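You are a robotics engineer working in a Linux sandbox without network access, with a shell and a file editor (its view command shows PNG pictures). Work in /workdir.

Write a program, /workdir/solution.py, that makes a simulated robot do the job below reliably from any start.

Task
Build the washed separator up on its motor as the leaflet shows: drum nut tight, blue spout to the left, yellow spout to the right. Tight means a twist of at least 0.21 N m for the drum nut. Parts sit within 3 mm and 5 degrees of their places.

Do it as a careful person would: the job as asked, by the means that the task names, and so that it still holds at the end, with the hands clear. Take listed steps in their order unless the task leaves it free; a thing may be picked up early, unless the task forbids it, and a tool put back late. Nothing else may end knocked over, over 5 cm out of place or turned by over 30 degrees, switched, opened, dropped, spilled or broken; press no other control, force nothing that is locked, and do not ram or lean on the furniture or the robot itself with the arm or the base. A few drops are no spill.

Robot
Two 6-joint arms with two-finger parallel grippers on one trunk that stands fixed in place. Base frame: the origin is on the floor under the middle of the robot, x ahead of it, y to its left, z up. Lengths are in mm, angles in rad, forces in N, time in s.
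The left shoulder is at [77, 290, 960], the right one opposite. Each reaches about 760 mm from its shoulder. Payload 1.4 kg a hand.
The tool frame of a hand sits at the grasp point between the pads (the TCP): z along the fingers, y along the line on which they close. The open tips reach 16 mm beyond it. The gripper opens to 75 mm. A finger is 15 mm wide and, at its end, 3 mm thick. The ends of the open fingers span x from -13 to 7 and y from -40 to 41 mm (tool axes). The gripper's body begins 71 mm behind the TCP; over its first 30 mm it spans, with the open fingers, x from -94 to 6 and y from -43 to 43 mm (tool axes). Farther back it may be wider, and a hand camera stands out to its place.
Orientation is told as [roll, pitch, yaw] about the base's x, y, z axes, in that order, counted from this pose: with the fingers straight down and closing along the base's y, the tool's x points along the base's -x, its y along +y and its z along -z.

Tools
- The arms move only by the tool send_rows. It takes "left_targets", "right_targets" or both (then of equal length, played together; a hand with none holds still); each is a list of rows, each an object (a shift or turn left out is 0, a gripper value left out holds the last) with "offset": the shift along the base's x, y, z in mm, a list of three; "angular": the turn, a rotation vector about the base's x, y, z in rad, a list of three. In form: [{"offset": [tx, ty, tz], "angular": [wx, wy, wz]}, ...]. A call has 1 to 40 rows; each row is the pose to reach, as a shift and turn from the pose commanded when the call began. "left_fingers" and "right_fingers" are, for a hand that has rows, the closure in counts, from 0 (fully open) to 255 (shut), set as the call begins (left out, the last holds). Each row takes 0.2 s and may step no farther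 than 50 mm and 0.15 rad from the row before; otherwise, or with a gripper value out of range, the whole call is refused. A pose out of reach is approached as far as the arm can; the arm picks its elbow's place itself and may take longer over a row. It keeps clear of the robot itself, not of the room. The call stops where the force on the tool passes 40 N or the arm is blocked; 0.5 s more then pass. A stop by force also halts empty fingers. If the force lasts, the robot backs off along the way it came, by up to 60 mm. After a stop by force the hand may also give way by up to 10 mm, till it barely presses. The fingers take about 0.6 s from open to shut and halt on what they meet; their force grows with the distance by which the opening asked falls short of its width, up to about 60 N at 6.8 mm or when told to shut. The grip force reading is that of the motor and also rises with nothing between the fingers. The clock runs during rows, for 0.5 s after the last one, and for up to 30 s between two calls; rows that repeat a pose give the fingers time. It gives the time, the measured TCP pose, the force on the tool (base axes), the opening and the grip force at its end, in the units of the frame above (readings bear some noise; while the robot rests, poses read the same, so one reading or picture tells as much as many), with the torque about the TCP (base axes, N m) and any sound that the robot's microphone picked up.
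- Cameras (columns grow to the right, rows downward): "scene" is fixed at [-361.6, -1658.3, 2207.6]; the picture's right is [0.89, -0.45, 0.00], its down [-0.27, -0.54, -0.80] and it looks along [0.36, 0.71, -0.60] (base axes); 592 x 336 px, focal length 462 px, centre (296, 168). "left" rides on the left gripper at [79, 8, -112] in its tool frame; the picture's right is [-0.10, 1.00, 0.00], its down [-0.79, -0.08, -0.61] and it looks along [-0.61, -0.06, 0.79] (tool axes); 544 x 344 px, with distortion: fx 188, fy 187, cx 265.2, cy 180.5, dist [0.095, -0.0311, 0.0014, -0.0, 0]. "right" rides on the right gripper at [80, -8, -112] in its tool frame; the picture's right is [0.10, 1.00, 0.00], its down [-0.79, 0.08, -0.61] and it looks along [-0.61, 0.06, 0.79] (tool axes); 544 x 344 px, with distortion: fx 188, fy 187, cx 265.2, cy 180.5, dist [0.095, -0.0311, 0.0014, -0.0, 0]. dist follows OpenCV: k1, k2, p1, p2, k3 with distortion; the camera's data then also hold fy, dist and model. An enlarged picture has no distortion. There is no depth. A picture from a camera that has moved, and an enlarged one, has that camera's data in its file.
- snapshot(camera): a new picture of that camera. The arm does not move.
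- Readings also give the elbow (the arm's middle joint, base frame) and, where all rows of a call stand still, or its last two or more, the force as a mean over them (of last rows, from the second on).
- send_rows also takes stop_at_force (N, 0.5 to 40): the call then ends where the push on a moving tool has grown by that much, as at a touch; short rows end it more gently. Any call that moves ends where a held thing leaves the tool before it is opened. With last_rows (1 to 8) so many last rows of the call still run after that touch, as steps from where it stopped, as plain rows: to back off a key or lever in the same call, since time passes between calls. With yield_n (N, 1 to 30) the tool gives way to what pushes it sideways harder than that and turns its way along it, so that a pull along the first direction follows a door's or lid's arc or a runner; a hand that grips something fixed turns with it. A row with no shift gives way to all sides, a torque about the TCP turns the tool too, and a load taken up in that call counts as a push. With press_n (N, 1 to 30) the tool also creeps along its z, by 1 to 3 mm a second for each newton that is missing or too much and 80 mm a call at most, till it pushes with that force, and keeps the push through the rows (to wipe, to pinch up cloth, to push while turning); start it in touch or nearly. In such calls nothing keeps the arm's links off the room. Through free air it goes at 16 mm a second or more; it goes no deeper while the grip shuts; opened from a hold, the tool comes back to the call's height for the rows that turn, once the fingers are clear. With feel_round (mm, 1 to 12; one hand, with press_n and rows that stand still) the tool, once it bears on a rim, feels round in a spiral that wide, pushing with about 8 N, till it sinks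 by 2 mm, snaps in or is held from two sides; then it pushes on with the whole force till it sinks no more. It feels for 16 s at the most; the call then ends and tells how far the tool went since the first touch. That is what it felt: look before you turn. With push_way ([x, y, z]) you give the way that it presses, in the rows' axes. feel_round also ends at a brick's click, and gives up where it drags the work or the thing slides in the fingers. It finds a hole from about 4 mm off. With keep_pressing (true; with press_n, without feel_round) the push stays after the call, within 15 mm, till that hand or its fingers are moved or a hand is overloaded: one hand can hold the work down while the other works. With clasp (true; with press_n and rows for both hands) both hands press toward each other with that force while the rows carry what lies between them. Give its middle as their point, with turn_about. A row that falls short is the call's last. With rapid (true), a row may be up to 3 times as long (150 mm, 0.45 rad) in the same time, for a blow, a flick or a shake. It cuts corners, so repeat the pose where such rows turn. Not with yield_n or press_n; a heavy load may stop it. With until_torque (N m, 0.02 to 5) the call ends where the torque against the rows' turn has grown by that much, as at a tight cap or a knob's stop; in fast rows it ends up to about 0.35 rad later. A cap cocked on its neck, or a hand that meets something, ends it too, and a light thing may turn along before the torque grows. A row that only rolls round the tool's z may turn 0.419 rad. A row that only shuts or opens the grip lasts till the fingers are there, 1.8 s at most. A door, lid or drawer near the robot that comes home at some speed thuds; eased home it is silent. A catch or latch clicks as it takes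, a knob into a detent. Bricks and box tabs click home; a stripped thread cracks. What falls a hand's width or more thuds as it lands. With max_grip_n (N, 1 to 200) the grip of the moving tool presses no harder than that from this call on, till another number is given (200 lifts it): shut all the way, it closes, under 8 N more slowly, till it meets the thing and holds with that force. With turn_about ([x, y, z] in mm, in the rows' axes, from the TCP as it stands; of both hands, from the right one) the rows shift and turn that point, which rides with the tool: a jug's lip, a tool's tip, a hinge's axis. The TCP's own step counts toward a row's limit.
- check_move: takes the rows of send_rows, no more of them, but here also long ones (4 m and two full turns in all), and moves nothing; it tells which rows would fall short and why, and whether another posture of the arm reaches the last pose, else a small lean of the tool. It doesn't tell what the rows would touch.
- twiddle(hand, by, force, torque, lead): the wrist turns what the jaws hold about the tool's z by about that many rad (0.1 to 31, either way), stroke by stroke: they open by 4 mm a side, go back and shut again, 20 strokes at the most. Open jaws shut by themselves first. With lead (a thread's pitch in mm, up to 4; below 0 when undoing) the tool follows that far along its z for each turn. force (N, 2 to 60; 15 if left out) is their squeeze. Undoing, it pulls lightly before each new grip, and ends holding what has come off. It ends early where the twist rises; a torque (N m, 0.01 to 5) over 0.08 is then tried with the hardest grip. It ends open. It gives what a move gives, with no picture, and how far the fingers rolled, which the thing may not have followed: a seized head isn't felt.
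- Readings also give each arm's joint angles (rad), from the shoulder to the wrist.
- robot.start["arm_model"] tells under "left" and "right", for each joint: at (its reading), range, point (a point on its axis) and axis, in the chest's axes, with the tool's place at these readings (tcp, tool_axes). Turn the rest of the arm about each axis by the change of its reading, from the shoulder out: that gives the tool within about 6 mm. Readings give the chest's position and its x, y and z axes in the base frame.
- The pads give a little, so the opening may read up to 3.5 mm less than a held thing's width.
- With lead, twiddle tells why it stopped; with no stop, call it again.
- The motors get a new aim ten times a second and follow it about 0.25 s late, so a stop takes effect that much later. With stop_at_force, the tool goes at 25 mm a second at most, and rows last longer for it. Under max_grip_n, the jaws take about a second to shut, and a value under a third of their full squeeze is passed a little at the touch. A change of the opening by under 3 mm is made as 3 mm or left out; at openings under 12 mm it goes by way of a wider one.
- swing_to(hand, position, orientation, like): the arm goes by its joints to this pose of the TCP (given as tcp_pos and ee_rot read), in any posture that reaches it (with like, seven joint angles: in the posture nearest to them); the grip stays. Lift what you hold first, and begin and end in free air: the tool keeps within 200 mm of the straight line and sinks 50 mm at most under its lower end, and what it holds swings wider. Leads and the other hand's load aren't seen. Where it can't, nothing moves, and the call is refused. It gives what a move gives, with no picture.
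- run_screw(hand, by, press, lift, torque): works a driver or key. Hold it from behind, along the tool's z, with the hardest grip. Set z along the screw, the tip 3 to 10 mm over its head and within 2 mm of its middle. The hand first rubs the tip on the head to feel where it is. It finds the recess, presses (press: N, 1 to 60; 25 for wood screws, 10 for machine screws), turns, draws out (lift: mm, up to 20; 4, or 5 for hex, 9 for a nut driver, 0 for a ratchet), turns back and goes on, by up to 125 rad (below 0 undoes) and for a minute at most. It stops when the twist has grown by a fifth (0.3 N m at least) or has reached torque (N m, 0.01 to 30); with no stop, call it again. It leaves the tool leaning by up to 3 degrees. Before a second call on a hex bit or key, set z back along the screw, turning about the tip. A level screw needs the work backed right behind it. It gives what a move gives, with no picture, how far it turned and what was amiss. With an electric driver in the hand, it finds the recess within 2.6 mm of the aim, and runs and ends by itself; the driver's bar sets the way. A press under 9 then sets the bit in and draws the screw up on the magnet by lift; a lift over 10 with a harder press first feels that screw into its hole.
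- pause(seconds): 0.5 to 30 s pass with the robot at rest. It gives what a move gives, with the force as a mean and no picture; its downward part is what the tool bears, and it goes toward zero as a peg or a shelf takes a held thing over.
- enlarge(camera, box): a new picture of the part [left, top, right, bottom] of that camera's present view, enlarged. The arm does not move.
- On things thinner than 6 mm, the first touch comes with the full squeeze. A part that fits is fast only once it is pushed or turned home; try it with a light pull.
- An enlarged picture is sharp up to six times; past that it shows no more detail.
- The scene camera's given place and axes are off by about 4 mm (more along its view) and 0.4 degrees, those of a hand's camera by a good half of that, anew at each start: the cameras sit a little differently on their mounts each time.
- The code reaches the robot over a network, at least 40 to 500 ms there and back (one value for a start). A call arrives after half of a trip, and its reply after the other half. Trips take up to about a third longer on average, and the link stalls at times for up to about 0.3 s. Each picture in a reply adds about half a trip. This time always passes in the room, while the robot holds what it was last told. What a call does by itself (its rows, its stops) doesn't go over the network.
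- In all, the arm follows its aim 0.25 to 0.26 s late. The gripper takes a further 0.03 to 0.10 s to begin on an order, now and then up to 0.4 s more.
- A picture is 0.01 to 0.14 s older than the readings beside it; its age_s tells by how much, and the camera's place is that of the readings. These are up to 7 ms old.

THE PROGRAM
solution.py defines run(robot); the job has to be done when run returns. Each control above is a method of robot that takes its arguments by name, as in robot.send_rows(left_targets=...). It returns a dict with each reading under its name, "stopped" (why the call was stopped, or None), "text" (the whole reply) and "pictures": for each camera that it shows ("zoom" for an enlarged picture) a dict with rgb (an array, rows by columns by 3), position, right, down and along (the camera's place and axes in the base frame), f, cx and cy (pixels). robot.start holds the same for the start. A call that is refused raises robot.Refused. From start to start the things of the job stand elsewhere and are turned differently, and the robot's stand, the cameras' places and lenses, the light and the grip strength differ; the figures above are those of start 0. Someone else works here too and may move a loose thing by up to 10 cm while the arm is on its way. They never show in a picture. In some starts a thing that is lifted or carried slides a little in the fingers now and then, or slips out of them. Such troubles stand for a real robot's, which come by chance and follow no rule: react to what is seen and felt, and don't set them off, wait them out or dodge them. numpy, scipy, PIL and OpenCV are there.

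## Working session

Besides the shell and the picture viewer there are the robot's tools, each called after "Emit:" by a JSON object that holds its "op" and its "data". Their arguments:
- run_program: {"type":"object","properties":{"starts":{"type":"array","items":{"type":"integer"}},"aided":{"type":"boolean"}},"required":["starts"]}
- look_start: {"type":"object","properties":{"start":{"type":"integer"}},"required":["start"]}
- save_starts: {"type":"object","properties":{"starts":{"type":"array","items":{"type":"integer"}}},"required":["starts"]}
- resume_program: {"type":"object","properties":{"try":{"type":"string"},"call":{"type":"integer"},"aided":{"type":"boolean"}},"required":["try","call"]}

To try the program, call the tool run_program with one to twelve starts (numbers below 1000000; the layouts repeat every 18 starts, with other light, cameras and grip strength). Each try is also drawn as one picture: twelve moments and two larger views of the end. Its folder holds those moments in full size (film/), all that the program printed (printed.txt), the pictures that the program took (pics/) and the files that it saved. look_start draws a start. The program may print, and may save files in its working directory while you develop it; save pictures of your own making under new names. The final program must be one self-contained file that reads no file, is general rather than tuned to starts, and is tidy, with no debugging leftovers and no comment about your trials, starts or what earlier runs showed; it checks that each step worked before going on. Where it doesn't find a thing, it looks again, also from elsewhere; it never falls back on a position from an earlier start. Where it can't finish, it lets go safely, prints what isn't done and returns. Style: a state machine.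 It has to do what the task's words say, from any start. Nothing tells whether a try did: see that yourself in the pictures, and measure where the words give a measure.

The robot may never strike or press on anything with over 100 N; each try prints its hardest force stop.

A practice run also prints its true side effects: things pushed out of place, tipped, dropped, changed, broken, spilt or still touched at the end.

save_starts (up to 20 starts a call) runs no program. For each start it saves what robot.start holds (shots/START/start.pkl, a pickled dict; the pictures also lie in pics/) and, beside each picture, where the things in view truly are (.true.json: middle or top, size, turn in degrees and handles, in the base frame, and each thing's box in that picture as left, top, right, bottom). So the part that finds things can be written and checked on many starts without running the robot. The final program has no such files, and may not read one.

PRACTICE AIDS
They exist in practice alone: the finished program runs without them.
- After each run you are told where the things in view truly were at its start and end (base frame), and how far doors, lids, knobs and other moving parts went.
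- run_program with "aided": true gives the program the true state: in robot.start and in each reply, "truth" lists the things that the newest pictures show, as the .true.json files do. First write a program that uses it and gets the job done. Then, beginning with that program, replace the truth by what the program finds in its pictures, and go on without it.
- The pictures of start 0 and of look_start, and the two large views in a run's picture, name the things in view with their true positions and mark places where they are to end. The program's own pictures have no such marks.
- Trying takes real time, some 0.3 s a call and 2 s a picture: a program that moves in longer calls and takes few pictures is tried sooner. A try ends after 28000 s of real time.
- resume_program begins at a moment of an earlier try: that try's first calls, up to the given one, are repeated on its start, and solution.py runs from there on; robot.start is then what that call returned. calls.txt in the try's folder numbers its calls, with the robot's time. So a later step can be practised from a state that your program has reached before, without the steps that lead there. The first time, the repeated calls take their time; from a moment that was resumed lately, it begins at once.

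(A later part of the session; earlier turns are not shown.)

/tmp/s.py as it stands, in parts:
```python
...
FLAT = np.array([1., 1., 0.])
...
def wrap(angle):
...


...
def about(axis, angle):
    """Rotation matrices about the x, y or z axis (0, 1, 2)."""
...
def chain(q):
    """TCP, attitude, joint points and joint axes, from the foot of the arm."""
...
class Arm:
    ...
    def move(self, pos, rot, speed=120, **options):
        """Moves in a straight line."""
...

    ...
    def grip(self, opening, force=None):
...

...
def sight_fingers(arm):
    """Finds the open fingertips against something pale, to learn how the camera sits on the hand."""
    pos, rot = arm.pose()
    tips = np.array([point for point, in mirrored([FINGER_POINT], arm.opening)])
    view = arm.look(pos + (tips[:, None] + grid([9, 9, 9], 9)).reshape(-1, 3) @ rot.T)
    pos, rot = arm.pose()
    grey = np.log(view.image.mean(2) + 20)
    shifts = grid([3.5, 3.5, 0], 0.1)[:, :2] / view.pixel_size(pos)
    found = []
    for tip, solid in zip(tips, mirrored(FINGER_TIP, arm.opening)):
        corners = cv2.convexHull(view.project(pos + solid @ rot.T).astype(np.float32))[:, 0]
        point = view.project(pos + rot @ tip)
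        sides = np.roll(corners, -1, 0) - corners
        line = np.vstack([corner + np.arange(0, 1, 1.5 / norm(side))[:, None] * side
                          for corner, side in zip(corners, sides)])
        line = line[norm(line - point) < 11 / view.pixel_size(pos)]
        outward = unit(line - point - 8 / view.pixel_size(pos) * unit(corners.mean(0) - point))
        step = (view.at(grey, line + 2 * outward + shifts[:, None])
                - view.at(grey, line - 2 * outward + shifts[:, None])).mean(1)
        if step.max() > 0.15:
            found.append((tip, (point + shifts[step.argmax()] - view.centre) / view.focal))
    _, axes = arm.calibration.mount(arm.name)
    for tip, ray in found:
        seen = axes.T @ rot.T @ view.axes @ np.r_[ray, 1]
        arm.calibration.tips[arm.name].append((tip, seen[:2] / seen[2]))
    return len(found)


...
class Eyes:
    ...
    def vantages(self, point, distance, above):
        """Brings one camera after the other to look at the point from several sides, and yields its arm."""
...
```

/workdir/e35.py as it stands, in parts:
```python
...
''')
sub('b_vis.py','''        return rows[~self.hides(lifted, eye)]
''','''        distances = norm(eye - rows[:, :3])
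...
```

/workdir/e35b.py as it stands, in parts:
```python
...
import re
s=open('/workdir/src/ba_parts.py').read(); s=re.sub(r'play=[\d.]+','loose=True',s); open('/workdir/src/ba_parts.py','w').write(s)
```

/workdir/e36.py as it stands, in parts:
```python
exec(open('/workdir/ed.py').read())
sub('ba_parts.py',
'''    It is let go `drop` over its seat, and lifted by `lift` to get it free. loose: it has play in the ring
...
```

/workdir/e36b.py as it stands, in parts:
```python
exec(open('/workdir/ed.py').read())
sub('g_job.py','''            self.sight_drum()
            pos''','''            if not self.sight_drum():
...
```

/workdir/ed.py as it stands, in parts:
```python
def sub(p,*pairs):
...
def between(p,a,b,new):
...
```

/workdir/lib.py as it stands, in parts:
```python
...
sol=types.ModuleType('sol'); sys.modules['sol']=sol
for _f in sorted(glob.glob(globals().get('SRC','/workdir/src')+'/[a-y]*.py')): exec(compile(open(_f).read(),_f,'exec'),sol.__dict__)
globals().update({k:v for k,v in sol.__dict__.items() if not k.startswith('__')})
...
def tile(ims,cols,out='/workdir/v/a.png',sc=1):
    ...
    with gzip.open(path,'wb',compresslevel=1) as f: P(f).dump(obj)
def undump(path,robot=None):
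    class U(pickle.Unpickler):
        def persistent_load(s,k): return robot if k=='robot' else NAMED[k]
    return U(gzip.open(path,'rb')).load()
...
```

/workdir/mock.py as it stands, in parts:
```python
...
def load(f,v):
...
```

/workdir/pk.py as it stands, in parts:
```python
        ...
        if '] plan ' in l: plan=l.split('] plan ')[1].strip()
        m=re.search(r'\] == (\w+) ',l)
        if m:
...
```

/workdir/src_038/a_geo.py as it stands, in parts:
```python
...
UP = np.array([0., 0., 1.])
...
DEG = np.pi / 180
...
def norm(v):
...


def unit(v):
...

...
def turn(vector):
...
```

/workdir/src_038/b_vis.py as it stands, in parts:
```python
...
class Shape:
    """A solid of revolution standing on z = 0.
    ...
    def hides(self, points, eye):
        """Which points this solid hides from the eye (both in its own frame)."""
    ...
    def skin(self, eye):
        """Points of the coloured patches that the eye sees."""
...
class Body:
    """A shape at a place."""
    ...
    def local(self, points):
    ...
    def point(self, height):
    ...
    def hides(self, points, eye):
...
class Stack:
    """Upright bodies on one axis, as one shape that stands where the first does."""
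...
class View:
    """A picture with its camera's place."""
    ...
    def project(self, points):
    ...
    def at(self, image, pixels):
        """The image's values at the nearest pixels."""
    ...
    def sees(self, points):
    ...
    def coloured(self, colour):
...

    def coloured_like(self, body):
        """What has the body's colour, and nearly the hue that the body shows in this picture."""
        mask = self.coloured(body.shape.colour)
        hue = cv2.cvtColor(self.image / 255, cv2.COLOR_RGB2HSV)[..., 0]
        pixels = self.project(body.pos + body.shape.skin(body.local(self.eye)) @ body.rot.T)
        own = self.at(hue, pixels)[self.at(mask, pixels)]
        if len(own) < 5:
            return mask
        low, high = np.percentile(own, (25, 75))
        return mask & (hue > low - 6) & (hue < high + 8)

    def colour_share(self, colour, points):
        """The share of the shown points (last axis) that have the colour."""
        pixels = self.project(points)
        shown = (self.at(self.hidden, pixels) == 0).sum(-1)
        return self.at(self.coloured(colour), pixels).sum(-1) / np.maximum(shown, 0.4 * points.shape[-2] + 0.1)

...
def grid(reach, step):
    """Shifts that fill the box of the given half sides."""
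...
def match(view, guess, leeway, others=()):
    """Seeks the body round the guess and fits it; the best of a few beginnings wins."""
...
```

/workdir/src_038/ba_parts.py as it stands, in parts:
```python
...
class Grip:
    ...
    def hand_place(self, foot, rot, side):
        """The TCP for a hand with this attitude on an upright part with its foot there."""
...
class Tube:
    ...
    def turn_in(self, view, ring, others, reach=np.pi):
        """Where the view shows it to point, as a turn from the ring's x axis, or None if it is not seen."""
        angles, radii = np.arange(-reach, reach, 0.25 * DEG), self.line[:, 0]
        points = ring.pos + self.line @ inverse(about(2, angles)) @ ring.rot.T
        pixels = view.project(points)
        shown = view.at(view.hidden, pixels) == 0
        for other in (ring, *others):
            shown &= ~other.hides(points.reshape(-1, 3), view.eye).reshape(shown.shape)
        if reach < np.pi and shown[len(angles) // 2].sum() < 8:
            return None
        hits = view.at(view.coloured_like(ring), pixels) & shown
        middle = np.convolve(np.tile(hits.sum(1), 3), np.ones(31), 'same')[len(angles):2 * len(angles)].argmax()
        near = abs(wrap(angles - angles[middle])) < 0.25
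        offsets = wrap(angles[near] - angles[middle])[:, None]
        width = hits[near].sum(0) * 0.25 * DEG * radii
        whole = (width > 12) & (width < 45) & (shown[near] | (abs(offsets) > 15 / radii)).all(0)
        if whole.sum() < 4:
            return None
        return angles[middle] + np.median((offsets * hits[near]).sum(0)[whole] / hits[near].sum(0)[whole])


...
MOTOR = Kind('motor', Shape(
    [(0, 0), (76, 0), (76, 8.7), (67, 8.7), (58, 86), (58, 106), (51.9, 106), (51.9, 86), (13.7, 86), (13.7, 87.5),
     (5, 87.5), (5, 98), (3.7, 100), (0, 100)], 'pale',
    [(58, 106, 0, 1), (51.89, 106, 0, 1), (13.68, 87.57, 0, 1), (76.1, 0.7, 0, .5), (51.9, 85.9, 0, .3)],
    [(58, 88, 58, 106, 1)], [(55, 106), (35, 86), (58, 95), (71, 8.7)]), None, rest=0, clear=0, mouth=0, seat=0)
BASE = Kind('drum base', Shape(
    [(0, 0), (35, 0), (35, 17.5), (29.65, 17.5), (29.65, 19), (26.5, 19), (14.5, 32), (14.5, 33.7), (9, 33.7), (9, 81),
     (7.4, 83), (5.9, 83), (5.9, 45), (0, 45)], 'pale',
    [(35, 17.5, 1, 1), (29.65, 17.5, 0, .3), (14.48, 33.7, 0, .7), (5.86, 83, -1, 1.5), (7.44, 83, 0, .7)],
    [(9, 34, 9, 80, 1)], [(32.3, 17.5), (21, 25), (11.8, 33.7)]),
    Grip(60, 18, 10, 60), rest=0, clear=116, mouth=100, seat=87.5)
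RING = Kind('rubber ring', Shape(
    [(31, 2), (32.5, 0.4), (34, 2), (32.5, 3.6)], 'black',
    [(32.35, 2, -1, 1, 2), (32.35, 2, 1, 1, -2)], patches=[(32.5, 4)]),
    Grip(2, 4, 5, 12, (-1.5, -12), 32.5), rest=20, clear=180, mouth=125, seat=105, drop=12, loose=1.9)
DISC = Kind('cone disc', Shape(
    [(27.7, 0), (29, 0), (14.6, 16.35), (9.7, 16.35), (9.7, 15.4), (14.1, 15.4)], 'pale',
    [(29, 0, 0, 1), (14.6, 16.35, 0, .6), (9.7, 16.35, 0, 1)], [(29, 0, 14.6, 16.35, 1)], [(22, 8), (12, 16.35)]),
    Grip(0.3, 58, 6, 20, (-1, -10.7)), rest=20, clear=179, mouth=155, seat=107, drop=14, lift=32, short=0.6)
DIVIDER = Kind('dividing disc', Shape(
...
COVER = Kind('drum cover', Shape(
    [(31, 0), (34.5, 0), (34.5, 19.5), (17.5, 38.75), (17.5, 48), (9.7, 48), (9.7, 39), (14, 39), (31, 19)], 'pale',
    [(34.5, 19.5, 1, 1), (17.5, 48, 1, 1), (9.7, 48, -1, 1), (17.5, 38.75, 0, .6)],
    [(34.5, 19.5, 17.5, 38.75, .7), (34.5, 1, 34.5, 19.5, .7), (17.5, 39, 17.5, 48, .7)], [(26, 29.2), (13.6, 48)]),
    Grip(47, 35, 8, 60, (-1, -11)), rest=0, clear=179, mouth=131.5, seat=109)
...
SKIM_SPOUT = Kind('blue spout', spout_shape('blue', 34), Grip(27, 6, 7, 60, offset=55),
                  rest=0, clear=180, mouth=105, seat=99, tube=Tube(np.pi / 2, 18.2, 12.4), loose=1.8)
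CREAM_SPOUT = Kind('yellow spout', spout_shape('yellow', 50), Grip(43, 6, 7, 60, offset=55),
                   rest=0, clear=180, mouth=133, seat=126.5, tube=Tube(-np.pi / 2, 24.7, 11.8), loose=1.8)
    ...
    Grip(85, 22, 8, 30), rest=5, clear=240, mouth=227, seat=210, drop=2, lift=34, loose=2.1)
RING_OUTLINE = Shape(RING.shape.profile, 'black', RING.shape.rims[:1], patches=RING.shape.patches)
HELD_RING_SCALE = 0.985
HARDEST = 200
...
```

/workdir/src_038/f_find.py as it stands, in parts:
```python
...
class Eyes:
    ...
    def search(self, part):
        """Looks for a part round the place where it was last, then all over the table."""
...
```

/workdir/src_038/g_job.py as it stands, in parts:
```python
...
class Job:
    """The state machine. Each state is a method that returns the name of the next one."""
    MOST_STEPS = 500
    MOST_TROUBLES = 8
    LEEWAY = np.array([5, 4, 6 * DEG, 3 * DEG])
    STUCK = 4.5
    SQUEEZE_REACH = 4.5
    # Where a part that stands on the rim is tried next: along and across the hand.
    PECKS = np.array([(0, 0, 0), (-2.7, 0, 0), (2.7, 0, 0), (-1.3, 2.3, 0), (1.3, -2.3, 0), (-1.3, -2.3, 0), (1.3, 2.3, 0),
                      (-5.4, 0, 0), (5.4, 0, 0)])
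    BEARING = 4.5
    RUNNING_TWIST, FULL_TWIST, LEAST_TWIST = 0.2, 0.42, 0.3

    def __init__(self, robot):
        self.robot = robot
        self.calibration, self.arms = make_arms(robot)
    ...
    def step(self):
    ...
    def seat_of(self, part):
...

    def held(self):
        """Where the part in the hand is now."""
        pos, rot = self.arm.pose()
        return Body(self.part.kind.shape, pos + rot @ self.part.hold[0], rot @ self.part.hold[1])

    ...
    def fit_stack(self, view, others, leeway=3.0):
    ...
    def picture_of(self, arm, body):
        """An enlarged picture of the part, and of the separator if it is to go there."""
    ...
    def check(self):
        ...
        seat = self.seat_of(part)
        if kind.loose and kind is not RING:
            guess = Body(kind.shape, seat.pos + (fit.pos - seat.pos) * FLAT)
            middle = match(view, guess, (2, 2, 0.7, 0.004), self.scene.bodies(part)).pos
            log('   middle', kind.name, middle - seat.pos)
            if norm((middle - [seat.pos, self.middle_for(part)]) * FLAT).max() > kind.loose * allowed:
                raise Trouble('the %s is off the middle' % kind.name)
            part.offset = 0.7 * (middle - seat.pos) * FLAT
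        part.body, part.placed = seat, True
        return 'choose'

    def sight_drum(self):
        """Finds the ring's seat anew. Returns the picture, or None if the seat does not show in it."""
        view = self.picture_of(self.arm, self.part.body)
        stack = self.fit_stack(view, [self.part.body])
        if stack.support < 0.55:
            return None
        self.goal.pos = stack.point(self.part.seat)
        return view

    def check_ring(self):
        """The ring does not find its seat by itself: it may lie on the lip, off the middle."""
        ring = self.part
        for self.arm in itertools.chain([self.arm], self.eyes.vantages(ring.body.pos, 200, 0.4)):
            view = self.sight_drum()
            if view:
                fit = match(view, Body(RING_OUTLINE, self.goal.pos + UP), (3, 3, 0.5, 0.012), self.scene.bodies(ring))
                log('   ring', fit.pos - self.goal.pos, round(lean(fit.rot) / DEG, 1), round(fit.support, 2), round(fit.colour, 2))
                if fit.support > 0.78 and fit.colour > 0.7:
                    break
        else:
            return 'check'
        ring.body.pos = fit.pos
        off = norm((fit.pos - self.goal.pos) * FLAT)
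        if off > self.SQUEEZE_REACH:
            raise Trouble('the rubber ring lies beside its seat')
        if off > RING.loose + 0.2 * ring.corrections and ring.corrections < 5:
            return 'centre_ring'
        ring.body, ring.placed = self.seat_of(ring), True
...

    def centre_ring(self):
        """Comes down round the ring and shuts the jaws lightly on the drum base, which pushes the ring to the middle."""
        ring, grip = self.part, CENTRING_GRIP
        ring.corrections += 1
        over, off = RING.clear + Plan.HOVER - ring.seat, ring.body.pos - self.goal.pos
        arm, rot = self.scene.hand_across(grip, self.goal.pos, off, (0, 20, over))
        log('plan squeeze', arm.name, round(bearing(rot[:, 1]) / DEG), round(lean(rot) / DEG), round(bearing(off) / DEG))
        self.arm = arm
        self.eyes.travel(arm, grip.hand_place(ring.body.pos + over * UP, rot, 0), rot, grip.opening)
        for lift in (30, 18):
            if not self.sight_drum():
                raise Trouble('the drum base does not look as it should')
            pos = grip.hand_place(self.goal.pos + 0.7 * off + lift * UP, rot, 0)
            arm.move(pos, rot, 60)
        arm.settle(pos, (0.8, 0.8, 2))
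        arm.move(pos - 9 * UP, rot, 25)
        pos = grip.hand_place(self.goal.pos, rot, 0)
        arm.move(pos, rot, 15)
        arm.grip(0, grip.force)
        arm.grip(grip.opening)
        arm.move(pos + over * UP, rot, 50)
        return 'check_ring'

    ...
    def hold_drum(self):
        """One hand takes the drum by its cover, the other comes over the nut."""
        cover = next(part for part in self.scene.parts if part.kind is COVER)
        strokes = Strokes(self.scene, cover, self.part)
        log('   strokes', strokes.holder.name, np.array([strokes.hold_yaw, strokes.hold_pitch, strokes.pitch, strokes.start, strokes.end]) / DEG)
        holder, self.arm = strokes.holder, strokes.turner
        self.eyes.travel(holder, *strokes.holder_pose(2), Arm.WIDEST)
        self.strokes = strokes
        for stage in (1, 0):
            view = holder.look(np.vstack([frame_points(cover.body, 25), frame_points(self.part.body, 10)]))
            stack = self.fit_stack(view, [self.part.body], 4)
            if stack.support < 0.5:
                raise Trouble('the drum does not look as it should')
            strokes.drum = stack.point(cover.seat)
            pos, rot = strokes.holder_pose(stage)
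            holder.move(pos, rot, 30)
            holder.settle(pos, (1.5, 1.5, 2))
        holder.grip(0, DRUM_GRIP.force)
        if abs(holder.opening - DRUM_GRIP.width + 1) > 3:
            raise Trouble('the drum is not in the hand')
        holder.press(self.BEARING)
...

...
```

View /workdir/v/a.png

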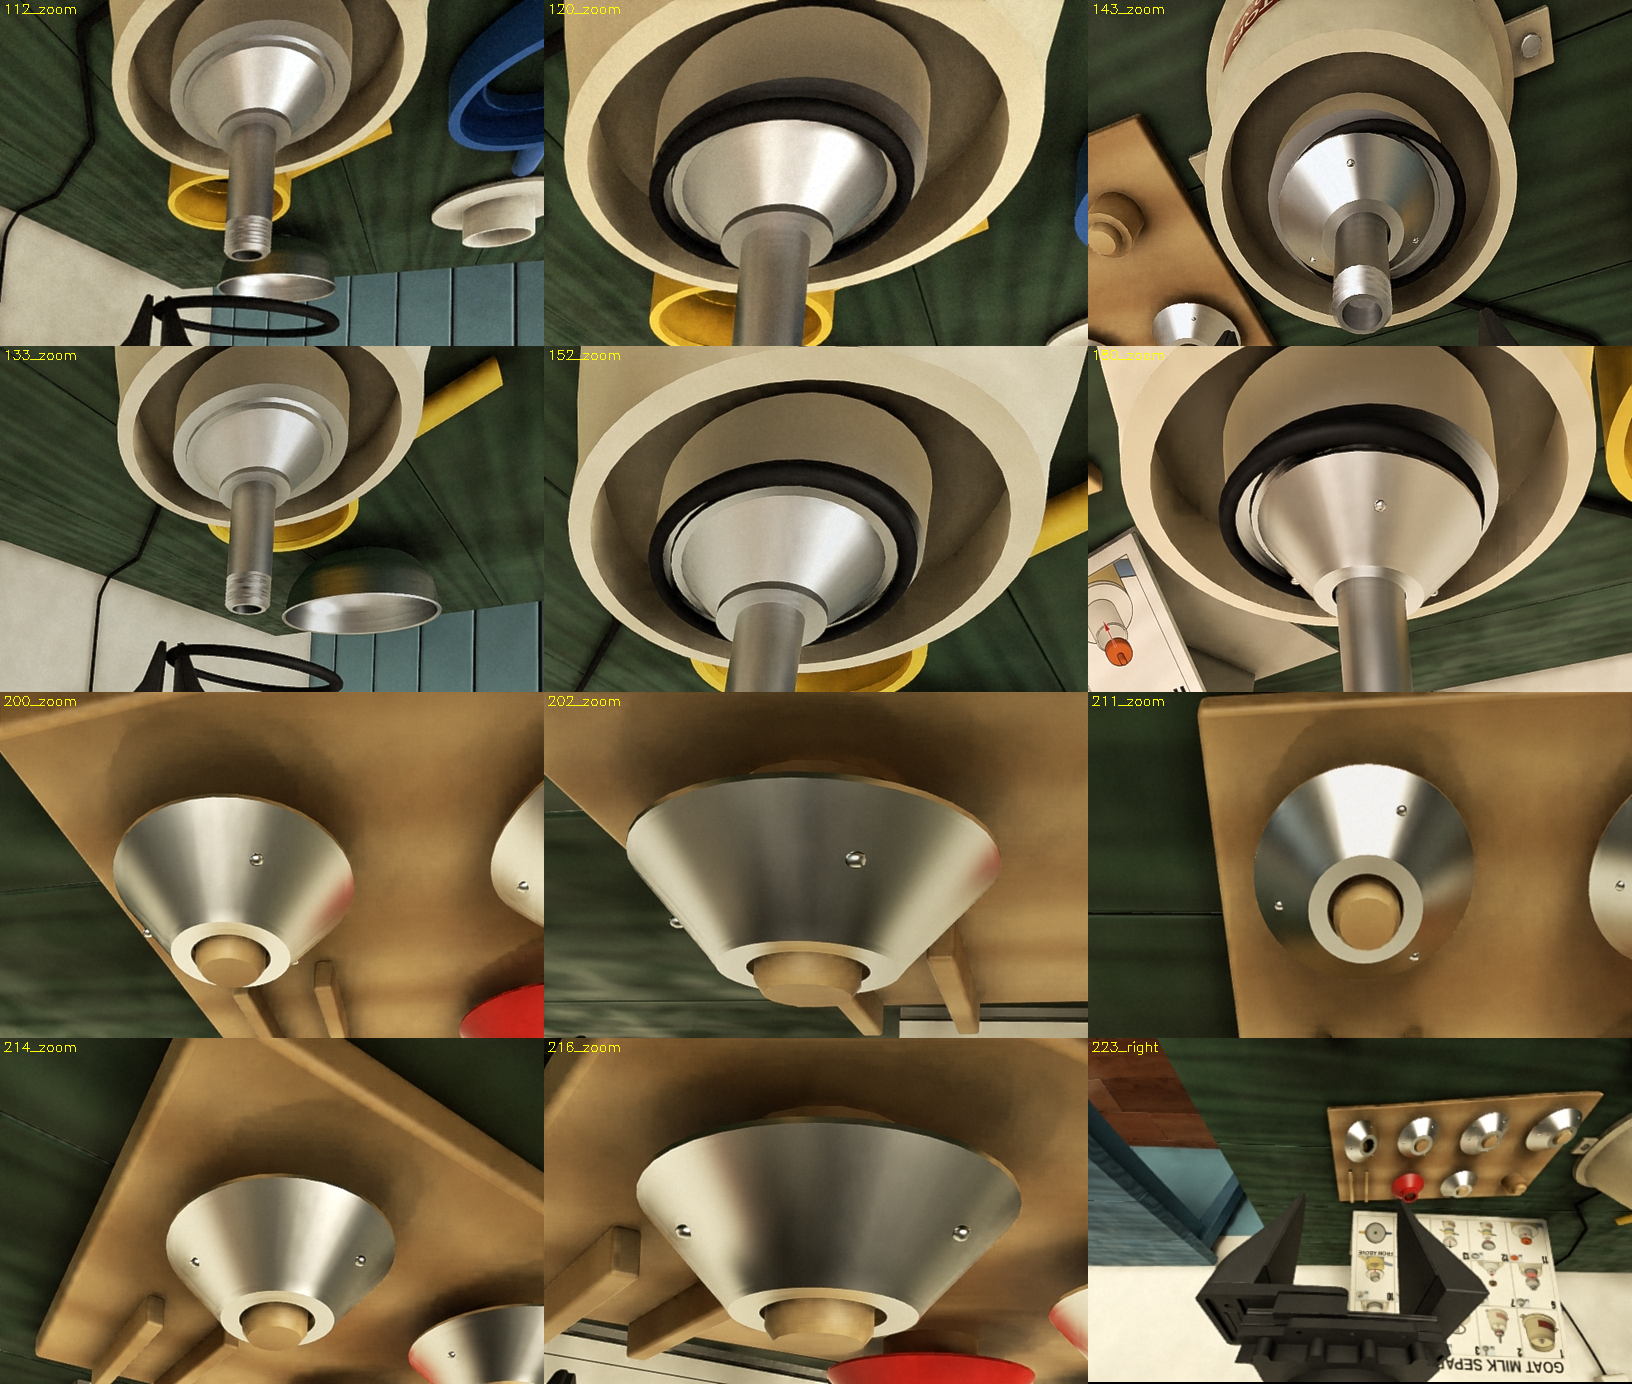

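```bash
cd /workdir; cat > rd.py <<'E'
exec(open('/workdir/lib.py').read())
import re,json
from PIL import Image
def ring_offset(view,seat,others,dz=0.7,W=(1.2,3.2)):
    shifts=grid([7,7,0],0.25)
    riding=shifts/np.maximum(norm(shifts),1.5)[:,None]
    a=np.linspace(0,2*np.pi,72,endpoint=False)
    radial=np.c_[np.cos(a),np.sin(a),0*a]
    line=seat.pos+(32.35*radial+(2+dz)*UP)@seat.rot.T
    across=unit(np.cross(np.cross(UP,radial),view.eye-line))
    shown=view.sees(line)
    for o in others: shown&=~o.hides(line+2*UP,view.eye)
    line,across,radial=line[shown],across[shown],radial[shown]
    points=line+shifts[:,None]+0.75*(norm(riding)[:,None]-riding@radial.T)[...,None]*UP
    grey=np.log(view.image.mean(2)+12)
    s=[view.at(grey,view.project(points+k*across)) for k in (-W[1],-W[0],0,W[0],W[1])]
    sc=(0.25*(s[0]+s[4])-(s[1]+s[2]+s[3])/3).mean(1)
    k=sc.argmax()
    c=((s[0]+s[4])/2-(s[1]+s[2]+s[3])/3)[k]
    return shifts[k],c.mean(),(c>0.25).mean(),shown.sum()
vec=lambda s:np.array([float(x) for x in re.findall(r'-?\d+\.?\d*',s)])
E=[]
for f in sorted(glob.glob('runs/03[3-9]_*/log.txt')):
    d=os.path.dirname(f); true=None; base=None
    L=open(f).read().split('\n')
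    for l in L:
        m=re.search(r'== (check_ring|centre_ring) rubber ring .* true \[(.*?)\] z\[(.*?)\]',l)
        if m: true=vec(m.group(2)); zz=vec(m.group(3))
        m=re.search(r'== check drum base .* true \[(.*?)\]',l)
        if m: base=vec(m.group(1))
        m=re.search(r'^\[(\d+) .*\]    ring \[(.*?)\]',l)
        if m:
            n=int(m.group(1))
            try: view,fits=undump(f'{d}/v/{n:04d}.pkl')
            except Exception as e: continue
            st=fits[0][0]; o=fits[-1][3]
            seat=Body(RING.shape,st.point(105),st.rot)
            oth=[Body(MOTOR.shape,st.pos,st.rot),Body(BASE.shape,st.point(87.5),st.rot)]
            r=ring_offset(view,seat,oth); old=vec(m.group(2))
            t=(true-base)[:2]
            print(d[5:],n,'true',t,int(zz[1]),'old',old[:2],round(fits[-1][0].support,2),'new',r[0][:2],np.round(r[1:],2))
            if zz[1]<843: E.append([*(old[:2]-t),*(r[0][:2]-t)])
E=np.array(E); print(E.mean(0),E.std(0))
for st,n,c in ((113,120,(445,200)),(116,152,(545,150))):
    p=json.load(open(f'runs/038_start{st}/pics/{n}_zoom.json')); p['rgb']=np.array(Image.open(f'runs/038_start{st}/pics/{n}_zoom.png').convert('RGB'))
    view=View(p); S=Stack([Body(MOTOR.shape,[0,0,0]),Body(BASE.shape,[0,0,87.5])]); best=None
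    for e in np.arange(-8,8.1,2)*DEG:
        v=View(p); tilt=turn(e*v.axes[:,0]); v.axes=tilt@v.axes
        f=match(v,Body(S,[*c,730]),(6,6,6,0.03))
        if best is None or f.support>best[0].support: best=f,v
    f,v=best; f=match(v,Body(S,f.pos,f.rot),(2,2,2,0.02))
    seat=Body(RING.shape,f.point(105),f.rot); oth=[Body(MOTOR.shape,f.pos,f.rot),Body(BASE.shape,f.point(87.5),f.rot)]
    old=match(v,Body(RING_OUTLINE,seat.pos+UP,f.rot),(3,3,.5,.012),oth)
    print(st,round(f.support,2),'old',old.pos-seat.pos,old.support,'new',ring_offset(v,seat,oth))
E
python3 rd.py
```

```text
034_start36 102 true [0. 1.] 841 old [0.15 1.63] 0.86 new [-0.5   1.25] [ 1.15  0.98 64.  ]
034_start36 105 true [0. 1.] 841 old [-0.02  1.6 ] 0.96 new [-0.5   1.75] [ 1.23  1.   64.  ]
034_start36 107 true [0. 1.] 841 old [0.04 1.64] 0.85 new [-0.5   1.75] [ 1.22  0.95 63.  ]
034_start36 116 true [0. 0.] 839 old [-1.01  0.51] 0.94 new [0.   0.25] [ 1.4  1.  63. ]
034_start37 114 true [-3. -1.] 841 old [-1.67 -0.47] 0.92 new [-1.  0.] [ 1.17  0.97 65.  ]
034_start37 117 true [-3. -1.] 841 old [-0.68  2.33] 0.73 new [-2.  0.] [ 1.19  0.98 64.  ]
034_start37 119 true [-3. -1.] 841 old [-1.21 -1.86] 0.73 new [-2.    0.25] [ 1.21  0.98 61.  ]
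034_start37 130 true [-1.  0.] 839 old [-0.41  1.3 ] 0.8 new [-0.25  0.5 ] [ 1.29  1.   64.  ]
034_start38 132 true [-1. -2.] 841 old [-1.16 -2.7 ] 0.89 new [-1. -3.] [ 1.09  0.95 64.  ]
034_start38 135 true [-1. -2.] 841 old [-1.2  -3.36] 0.91 new [-1.75 -3.25] [ 1.12  0.96 45.  ]
034_start38 137 true [-1. -2.] 841 old [-1.03 -3.33] 0.94 new [-1.5  -3.25] [ 1.21  0.95 59.  ]
034_start38 147 true [0. 1.] 839 old [-0.43  0.53] 0.8 new [-0.5  0.5] [ 1.3   0.97 64.  ]
034_start39 123 true [0. 1.] 840 old [-0.26  0.85] 0.85 new [-0.75  0.5 ] [ 1.2   0.98 63.  ]
034_start40 129 true [2. 1.] 841 old [1.64 0.87] 0.99 new [1. 1.] [ 1.2  1.  64. ]
034_start40 132 true [2. 1.] 841 old [1.67 0.82] 0.8 new [1.25 1.5 ] [ 1.27  0.98 64.  ]
034_start40 134 true [2. 1.] 841 old [1.66 0.8 ] 0.72 new [1.5  1.25] [ 1.16  0.95 64.  ]
034_start40 141 true [0. 0.] 839 old [-0.05 -0.03] 0.85 new [-0.25  0.25] [ 1.41  1.   64.  ]
034_start44 127 true [-1. -3.] 841 old [-1.07 -2.65] 0.89 new [-1. -3.] [ 1.06  0.94 64.  ]
034_start44 130 true [-1. -3.] 841 old [-1.2  -2.99] 0.86 new [-1.5 -3. ] [ 0.87  0.95 64.  ]
034_start44 132 true [-1. -3.] 841 old [-1.19 -2.97] 0.89 new [-1.75 -3.  ] [ 1.01  0.98 63.  ]
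034_start44 140 true [ 0. -2.] 841 old [-0.43 -1.71] 0.85 new [-1.   -1.75] [ 0.95  0.98 64.  ]
034_start44 142 true [ 0. -2.] 841 old [-0.32 -1.74] 0.8 new [-1.  -1.5] [ 0.97  0.98 64.  ]
034_start44 144 true [ 0. -2.] 841 old [-0.3  -1.71] 0.78 new [-0.5 -1.5] [ 1.08  0.94 64.  ]
034_start44 153 true [0. 0.] 839 old [-1.33  0.15] 0.82 new [-0.5  0. ] [ 1.14  1.   64.  ]
034_start46 120 true [0. 1.] 839 old [0.07 0.31] 0.94 new [-0.25 -0.25] [ 1.23  0.97 64.  ]
034_start47 112 true [0. 1.] 839 old [0.17 0.72] 0.89 new [-0.5  0. ] [ 1.3   0.97 64.  ]
034_start48 129 true [1. 2.] 840 old [0.38 1.63] 0.99 new [0.25 1.25] [ 1.06  0.98 64.  ]
034_start48 132 true [1. 2.] 840 old [0.11 1.4 ] 0.94 new [-0.25  1.75] [ 1.12  1.   64.  ]
034_start48 134 true [1. 2.] 840 old [-2.52  1.23] 0.92 new [0.   1.25] [ 1.12  0.97 64.  ]
034_start48 141 true [1. 1.] 839 old [0.04 0.58] 1.0 new [-0.5  0.5] [ 1.2  1.  64. ]
034_start51 125 true [1. 1.] 841 old [0.72 1.58] 0.96 new [0.25 1.25] [ 1.18  1.   64.  ]
034_start51 128 true [1. 1.] 841 old [1.15 1.5 ] 0.92 new [0.75 1.75] [ 1.21  0.98 64.  ]
034_start51 130 true [1. 1.] 841 old [1.16 1.47] 0.86 new [0.5  1.75] [ 1.17  0.95 64.  ]
034_start51 139 true [0. 0.] 839 old [-0.13 -0.16] 0.89 new [-0.25  0.  ] [ 1.35  1.   63.  ]
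034_start52 130 true [ 2. -1.] 841 old [ 1.75 -0.49] 0.97 new [ 1.25 -1.  ] [ 1.06  0.95 64.  ]
034_start52 133 true [ 2. -1.] 841 old [1.52 0.31] 0.7 new [2.  0.5] [ 1.25  0.98 64.  ]
034_start52 135 true [ 2. -1.] 841 old [ 1.61 -1.28] 0.95 new [ 1.75 -0.25] [ 1.28  0.98 59.  ]
034_start52 143 true [0. 0.] 839 old [0.26 1.4 ] 0.73 new [0.   0.75] [ 1.33  1.   64.  ]
034_start53 112 true [ 0. -2.] 841 old [-0.17 -1.68] 0.88 new [ 0.   -1.75] [ 1.1   0.97 63.  ]
034_start53 115 true [ 0. -2.] 841 old [-0.05 -2.22] 0.97 new [-0.75 -2.25] [ 1.16  0.98 63.  ]
034_start53 117 true [ 0. -2.] 841 old [-0.01 -2.17] 0.84 new [-0.25 -2.  ] [ 1.17  0.97 61.  ]
034_start53 124 true [0. 0.] 839 old [0.16 0.05] 1.0 new [-0.5   0.25] [ 1.35  1.   64.  ]
036_start109 110 true [-1.  0.] 841 old [-1.56 -1.16] 0.95 new [-0.5  -0.25] [ 1.21  0.97 62.  ]
036_start109 113 true [-1.  0.] 841 old [-1.24  1.66] 0.72 new [-1.75 -0.75] [ 1.  1. 63.]
036_start109 115 true [-1.  0.] 841 old [-1.37  1.76] 0.72 new [-1.75 -0.5 ] [ 1.01  0.98 64.  ]
036_start109 124 true [-10.  -5.] 854 old [-1.29  1.7 ] 0.72 new [-6.25 -1.75] [ 0.41  0.55 64.  ]
036_start109 126 true [-10.  -5.] 854 old [-1.28 -0.79] 0.29 new [-2. -2.] [ 0.45  0.55 64.  ]
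036_start109 128 true [-10.  -5.] 854 old [5.21 2.42] 0.45 new [7. 3.] [ 0.56  0.5  60.  ]
036_start109 135 true [-10.  -4.] 852 old [-1.64 -0.54] 0.34 new [-2.75 -1.25] [ 0.46  0.55 64.  ]
036_start109 137 true [-10.  -4.] 852 old [-2.03  0.89] 0.6 new [-7.  -4.5] [ 0.39  0.6  63.  ]
037_start109 130 true [0. 0.] 839 old [-0.83 -1.25] 0.82 new [ 0.   -0.75] [ 1.22  0.98 64.  ]
037_start37 117 true [0. 0.] 839 old [-0.58 -0.74] 0.88 new [ 0.  -0.5] [ 1.29  0.97 64.  ]
037_start39 126 true [ 1. -1.] 840 old [ 0.81 -0.42] 0.94 new [ 0.5 -1. ] [ 1.17  0.97 64.  ]
037_start44 119 true [-1. -1.] 839 old [-0.68 -0.55] 0.8 new [-0.25 -0.25] [ 1.12  0.95 64.  ]
037_start48 144 true [1. 2.] 841 old [0.87 2.07] 1.0 new [0.25 1.5 ] [ 1.09  1.   64.  ]
037_start48 159 true [0. 0.] 839 old [-0.07 -0.17] 0.87 new [0.25 0.25] [ 1.3  1.  64. ]
037_start52 125 true [ 2. -1.] 841 old [ 1.98 -0.14] 0.94 new [ 1.5  -0.75] [ 1.08  0.97 63.  ]
037_start52 139 true [-1.  0.] 839 old [0.09 1.56] 0.71 new [-0.5   0.75] [ 1.29  0.97 64.  ]
037_start52 141 true [-1.  0.] 839 old [-0.89 -0.27] 0.89 new [-0.75  0.  ] [ 1.21  1.   63.  ]
039_start113 107 true [0. 0.] 839 old [ 0.42 -0.17] 0.88 new [ 0.   -0.75] [ 1.26  0.98 62.  ]
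039_start116 118 true [ 2. -1.] 841 old [ 2.1  -0.64] 0.96 new [ 1.75 -1.25] [ 1.06  0.97 64.  ]
039_start116 132 true [0. 0.] 839 old [-0.03  0.73] 0.98 new [-0.25  0.25] [ 1.33  0.98 64.  ]
039_start119 119 true [2. 1.] 841 old [2.48 1.39] 0.95 new [2.75 0.75] [ 0.97  0.97 64.  ]
039_start119 135 true [ 0. -1.] 839 old [ 0.08 -0.66] 0.71 new [-0.25  0.25] [ 1.12  0.98 64.  ]
039_start119 137 true [ 0. -1.] 839 old [ 0.14 -0.69] 0.8 new [-0.25 -0.25] [ 1.12  1.   64.  ]
039_start122 120 true [ 0. -1.] 839 old [-0.67 -0.79] 0.82 new [-1.25 -1.75] [ 1.06  0.94 64.  ]
[-0.12  0.17 -0.3   0.05] [0.73 0.8  0.61 0.65]
113 0.73 old [1.34 1.08 1.51] 0.9874606982230796 new (array([1.25, 0.5 , 0.  ]), np.float32(1.1585345), np.float64(0.9838709677419355), np.int64(62))
116 0.76 old [ 0.47 -1.    1.27] 0.8052658741393528 new (array([ 0.  , -1.25,  0.  ]), np.float32(1.1471368), np.float64(0.953125), np.int64(64))
```

```bash
cd /workdir; cat > e40.py <<'E'
exec(open('/workdir/ed.py').read())
sub('ba_parts.py',
"RING_OUTLINE = Shape(RING.shape.profile, 'black', RING.shape.rims[:1], patches=RING.shape.patches)\n","",
"seat=107, drop=14,","seat=107, drop=17,",
"drop=12, loose=1.9)","drop=12, loose=0.95)",
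'''        hits = view.at(view.coloured_like(ring), pixels) & shown
        middle = np.convolve(np.tile(hits.sum(1), 3), np.ones(31), 'same')[len(angles):2 * len(angles)].argmax()
        near = abs(wrap(angles - angles[middle])) < 0.25
        offsets = wrap(angles[near] - angles[middle])[:, None]
        width = hits[near].sum(0) * 0.25 * DEG * radii
        whole = (width > 12) & (width < 45) & (shown[near] | (abs(offsets) > 15 / radii)).all(0)
        if whole.sum() < 4:
            return None
        return angles[middle] + np.median((offsets * hits[near]).sum(0)[whole] / hits[near].sum(0)[whole])
''','''        found = []
        for mask in view.coloured_like(ring):
            hits = view.at(mask, pixels) & shown
            middle = np.convolve(np.tile(hits.sum(1), 3), np.ones(31), 'same')[len(angles):2 * len(angles)].argmax()
            near = abs(wrap(angles - angles[middle])) < 0.25
            offsets = wrap(angles[near] - angles[middle])[:, None]
            width = hits[near].sum(0) * 0.25 * DEG * radii
            whole = (width > 12) & (width < 45) & (shown[near] | (abs(offsets) > 15 / radii)).all(0)
            if whole.sum() >= 4:
                turned = np.median((offsets * hits[near]).sum(0)[whole] / hits[near].sum(0)[whole])
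                found.append((whole.sum() - 4 * len(found), angles[middle] + turned))
        return max(found)[1] if found else None
''')
open('/workdir/src/ba_parts.py','a').write('''

def ring_offset(view, stack):
    """How far the rubber ring lies off the stack's axis, by where its band is darkest, or None if it does not show.
    Off the middle, its trailing side rides on the lip."""
    shifts = grid([7, 7, 0], 0.25)
    riding = shifts / np.maximum(norm(shifts), 1.5)[:, None]
    radial = about(2, np.arange(72) * np.pi / 36)[:, :, 0]
    line = RING.shape.rims[0, 0] * radial + (RING.seat + 2.7) * UP
    shown = view.sees(stack.pos + line @ stack.rot.T)
    for body in stack.shape.bodies:
        if body.shape is not RING.shape:
            shown &= ~body.hides(line + 2 * UP, stack.local(view.eye))
    if shown.sum() < 30:
        return None
    line, radial = stack.pos + line[shown] @ stack.rot.T, radial[shown]
    across = unit(np.cross(np.cross(UP, radial), view.eye - line))
    points = line + shifts[:, None] + 0.75 * (norm(riding)[:, None] - riding @ radial.T)[..., None] * UP
    grey = np.log(view.image.mean(2) + 12)
    beside, band = (np.mean([view.at(grey, view.project(points + k * across)) for k in offsets], 0)
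                    for offsets in ((-3.2, 3.2), (-1.2, 0, 1.2)))
    best = (0.5 * beside - band).mean(1).argmax()
    return shifts[best] if (beside[best] - band[best] > 0.25).mean() > 0.85 else None
''')
between('b_vis.py','    def coloured_like(self, body):','    def colour_share','''    def coloured_like(self, body):
        """What has the body's colour and nearly the hue that it shows in this picture: without and with
        what glare has washed out."""
        mask = self.coloured(body.shape.colour)
        hue, saturation, brightness = cv2.split(cv2.cvtColor(self.image / 255, cv2.COLOR_RGB2HSV))
        pixels = self.project(body.pos + body.shape.skin(body.local(self.eye)) @ body.rot.T)
        own = self.at(hue, pixels)[self.at(mask, pixels)]
        if len(own) < 5:
            return [mask]
        low, high = np.percentile(own, (25, 75))
        plain = mask & (hue > low - 6) & (hue < high + 8)
        return [plain, plain | (brightness > 0.85) & (saturation > 0.15) & (hue > low - 1) & (hue < high + 16)]

''')
sub('g_job.py',"    SQUEEZE_REACH = 4.5\n","",
'''        part.body, part.placed = seat, True
        return 'choose'
''','''        part.body, part.placed = seat, True
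        return self.after_disc(view) if kind is DISC else 'choose'

    def after_disc(self, view):
        """Goes back to the ring if the disc has pushed it aside."""
        ring, off = self.part_of(RING), ring_offset(view, self.fit_stack(view, []))
        log('   ring after', off)
        if off is None or norm(off) < 2.2 or ring.corrections >= self.MOST_SQUEEZES:
            return 'choose'
        self.part, ring.placed = ring, False
        return 'check_ring'
''',
"    STUCK = 4.5\n","    STUCK = 4.5\n    MOST_SQUEEZES = 7\n",
'''    def held(self):''','''    def part_of(self, kind):
        return next(part for part in self.scene.parts if part.kind is kind)

    def held(self):''',
"next(part for part in self.scene.parts if part.kind is COVER)","self.part_of(COVER)")
between('g_job.py','    def sight_drum(self):','    def centre_ring','''    def sight_drum(self):
        """Finds the ring's seat anew. Returns the picture and the stack's fit, or None if that does not show."""
        view = self.picture_of(self.arm, self.part.body)
        stack = self.fit_stack(view, [self.part.body])
        if stack.support < 0.55:
            return None
        self.goal.pos = stack.point(self.part.seat)
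        return view, stack

    def check_ring(self):
        """The ring does not find its seat by itself: it may lie on the lip, off the middle."""
        ring = self.part
        for self.arm in itertools.chain([self.arm], self.eyes.vantages(ring.body.pos, 200, 0.4)):
            sight = self.sight_drum()
            off = sight and ring_offset(*sight)
            log('   ring', off)
            if off is not None:
                break
        else:
            return 'check'
        ring.body.pos = self.goal.pos + off + UP
        if norm(off) > min(RING.loose + 0.25 * ring.corrections, 2) and ring.corrections < self.MOST_SQUEEZES:
            return 'centre_ring'
        ring.body, ring.placed = self.seat_of(ring), True
        return 'choose'

''')
sub('g_job.py','''        arm.move(pos - 9 * UP, rot, 25)
''','''        arm.move(pos - 9 * UP, rot, 25)
        if norm(off * FLAT) > 3:
            arm.move(grip.hand_place(self.goal.pos + 1.6 * unit(off * FLAT) + 9 * UP, rot, 0), rot, 15)
''')
E
python3 e40.py; python3 build.py /tmp/s.py; python3 - <<'E'
exec(open('/workdir/lib.py').read())
import re
for n in (481,483,485,488,490,493,496):
    view,fits=undump(f'runs/039_start122/v/{n:04d}.pkl'); fit,guess,_,others=fits[0]
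    t=CREAM_SPOUT.tube.turn_in(view,Body(fit.shape,fit.pos,guess.rot),others,0.5); print(n,t and round(t/DEG,1),end='; ')
print()
E
cat > t40.py <<'E'
import sys
SRC=sys.argv[1]
exec(open('/workdir/lib.py').read().replace("for _f in sorted(glob.glob(globals().get('SRC','/workdir/src')","for _f in sorted(glob.glob(SRC").replace("def undump(","NAMED.setdefault('RING_OUTLINE',RING.shape)\ndef undump("))
import re
for f in sorted(glob.glob('runs/03[49]_*/log.txt')):
    d=os.path.dirname(f); out=[]; st=''
    for l in open(f):
        m=re.search(r'\] == (\w+) ',l)
        if m: st=m.group(1)
        m=re.search(r'^\[(\d+) .*\]   fit (CREAM_SPOUT|SKIM_SPOUT) sup (\S+)',l)
        if m and float(m.group(3))>0.72:
            try: view,fits=undump(f'{d}/v/{int(m.group(1)):04d}.pkl')
            except Exception as e: continue
            fit,guess,_,others=[x for x in fits if isinstance(x[0].shape,Shape)][0]
            k=CREAM_SPOUT if m.group(2)[0]=='C' else SKIM_SPOUT
            if fit.shape is not k.shape: continue
            t=k.tube.turn_in(view,Body(fit.shape,fit.pos,guess.rot),others,np.pi if st in('survey','search') else 0.5)
            print(d[5:],m.group(1),st,m.group(2)[0],t and round(t/DEG))
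E
(python3 t40.py /workdir/src > /tmp/n.txt &  python3 t40.py /workdir/src_038 > /tmp/o.txt; wait); wc -l /tmp/n.txt /tmp/o.txt; paste /tmp/o.txt /tmp/n.txt | awk '$5!=$10'
```

```text
2297 lines; longest 126
481 None; 483 0.6; 485 0.6; 488 0.5; 490 -0.3; 493 0.9; 496 0.2; 
  331 /tmp/n.txt
  331 /tmp/o.txt
  662 total
039_start122 483 check C None	039_start122 483 check C 1
039_start122 485 check C None	039_start122 485 check C 1
039_start122 488 check C None	039_start122 488 check C 0
039_start122 490 check C None	039_start122 490 check C 0
039_start122 493 check C None	039_start122 493 check C 1
039_start122 496 check C None	039_start122 496 check C 0
```

```bash
cd /workdir; cat > t41.py <<'E'
exec(open('/workdir/mock.py').read().split("if __name__")[0])
sol.log=lambda *a: print(a[1:],end=' ') if a[0].startswith('   ring') else None
for d in sorted(glob.glob('runs/034_*'))[:9]+['runs/039_start113','runs/039_start116','runs/039_start119']:
    print(d[5:],end=': ')
    for f in sorted(glob.glob(f'{d}/s/*_check_disc.pkl'))[:6]:
        n=int(os.path.basename(f)[:4]); vs=[v for v in (f'{d}/v/{n+k:04d}.pkl' for k in (2,1)) if os.path.exists(v)]
        r,j=load(f,vs[0])
        for p in [j.scene.motor]+j.scene.parts: p.offset=np.zeros(3); p.corrections=0
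        j.step()
        if j.state!='choose': print(j.state,end=' ')
    print()
# the way back to the ring
j.part=j.part_of(RING); j.part.placed=False; j.state='check_ring'; r.w=69
sol.ring_offset=lambda v,s:np.array([3.,2,0])
for _ in range(3): j.step(); print(j.state,r.n)
E
python3 t41.py | sed 's/array//g'
```

```text
034_start36: (([0., 0., 0.]),) (([ 0.  , -0.25,  0.  ]),) (([-0.5, -0.5,  0. ]),) (([0.25, 0.  , 0.  ]),) (([-1.  , -0.75,  0.  ]),) (([-0.25,  0.  ,  0.  ]),) 
034_start37: (([0.  , 0.75, 0.  ]),) (([0.25, 0.75, 0.  ]),) (([0.25, 0.5 , 0.  ]),) (([0.25, 0.5 , 0.  ]),) (([0. , 0.5, 0. ]),) (([0.25, 0.5 , 0.  ]),) 
034_start38: (([-1. , -0.5,  0. ]),) (([0.5 , 0.25, 0.  ]),) (([0.25, 0.  , 0.  ]),) (([0.25, 0.  , 0.  ]),) (([-0.75,  0.5 ,  0.  ]),) (([0.25, 0.  , 0.  ]),) 
034_start39: (([0.  , 0.25, 0.  ]),) (([0.  , 0.25, 0.  ]),) (([-1. , -0.5,  0. ]),) (([-1.25,  1.  ,  0.  ]),) (([0.25, 0.25, 0.  ]),) (([-1. , -0.5,  0. ]),) 
034_start40: (([0.5 , 0.25, 0.  ]),) (([0.5 , 0.25, 0.  ]),) (None,) (([0.5 , 0.25, 0.  ]),) (([0.5 , 0.25, 0.  ]),) (([0.5 , 0.25, 0.  ]),) 
034_start44: (([-1.25,  0.5 ,  0.  ]),) (([ 0.  , -0.75,  0.  ]),) (([-1.75,  0.  ,  0.  ]),) (([-0.25, -0.5 ,  0.  ]),) (([ 0., -1.,  0.]),) (([-0.25, -0.75,  0.  ]),) 
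034_start46: (([0.5, 0.5, 0. ]),) (([2., 1., 0.]),) check_ring (([1.75, 0.25, 0.  ]),) (([2.25, 0.  , 0.  ]),) check_ring (([-1.  , -0.75,  0.  ]),) (([0., 1., 0.]),) 
034_start47: (([-0.25,  0.75,  0.  ]),) (([0.75, 0.5 , 0.  ]),) (([-0.25,  0.5 ,  0.  ]),) (([-0.25,  0.5 ,  0.  ]),) (([0. , 0.5, 0. ]),) (([-0.5,  0.5,  0. ]),) 
034_start48: (([0.25, 0.25, 0.  ]),) (([ 0.25, -0.25,  0.  ]),) (([-0.75,  0.5 ,  0.  ]),) (([0.5, 0. , 0. ]),) (([0.25, 0.5 , 0.  ]),) (([-0.75,  0.75,  0.  ]),) 
039_start113: (([ 0.75, -0.25,  0.  ]),) (([ 0.5 , -0.75,  0.  ]),) 
039_start116: (([0.25, 1.  , 0.  ]),) (([-1.25,  1.  ,  0.  ]),) (([-1.25,  0.75,  0.  ]),) (([0.25, 1.25, 0.  ]),) (([0.5, 1. , 0. ]),) (([-1., -1.,  0.]),) 
039_start119: (([ 1.  , -0.25,  0.  ]),) (([ 1. , -0.5,  0. ]),) (([ 0.5, -0.5,  0. ]),) (([ 0.25, -0.5 ,  0.  ]),) (([ 1.  , -0.75,  0.  ]),) (([ 0.  , -0.25,  0.  ]),) 
(([3., 2., 0.]),) centre_ring 0
check_ring 11
(([3., 2., 0.]),) centre_ring 11
```

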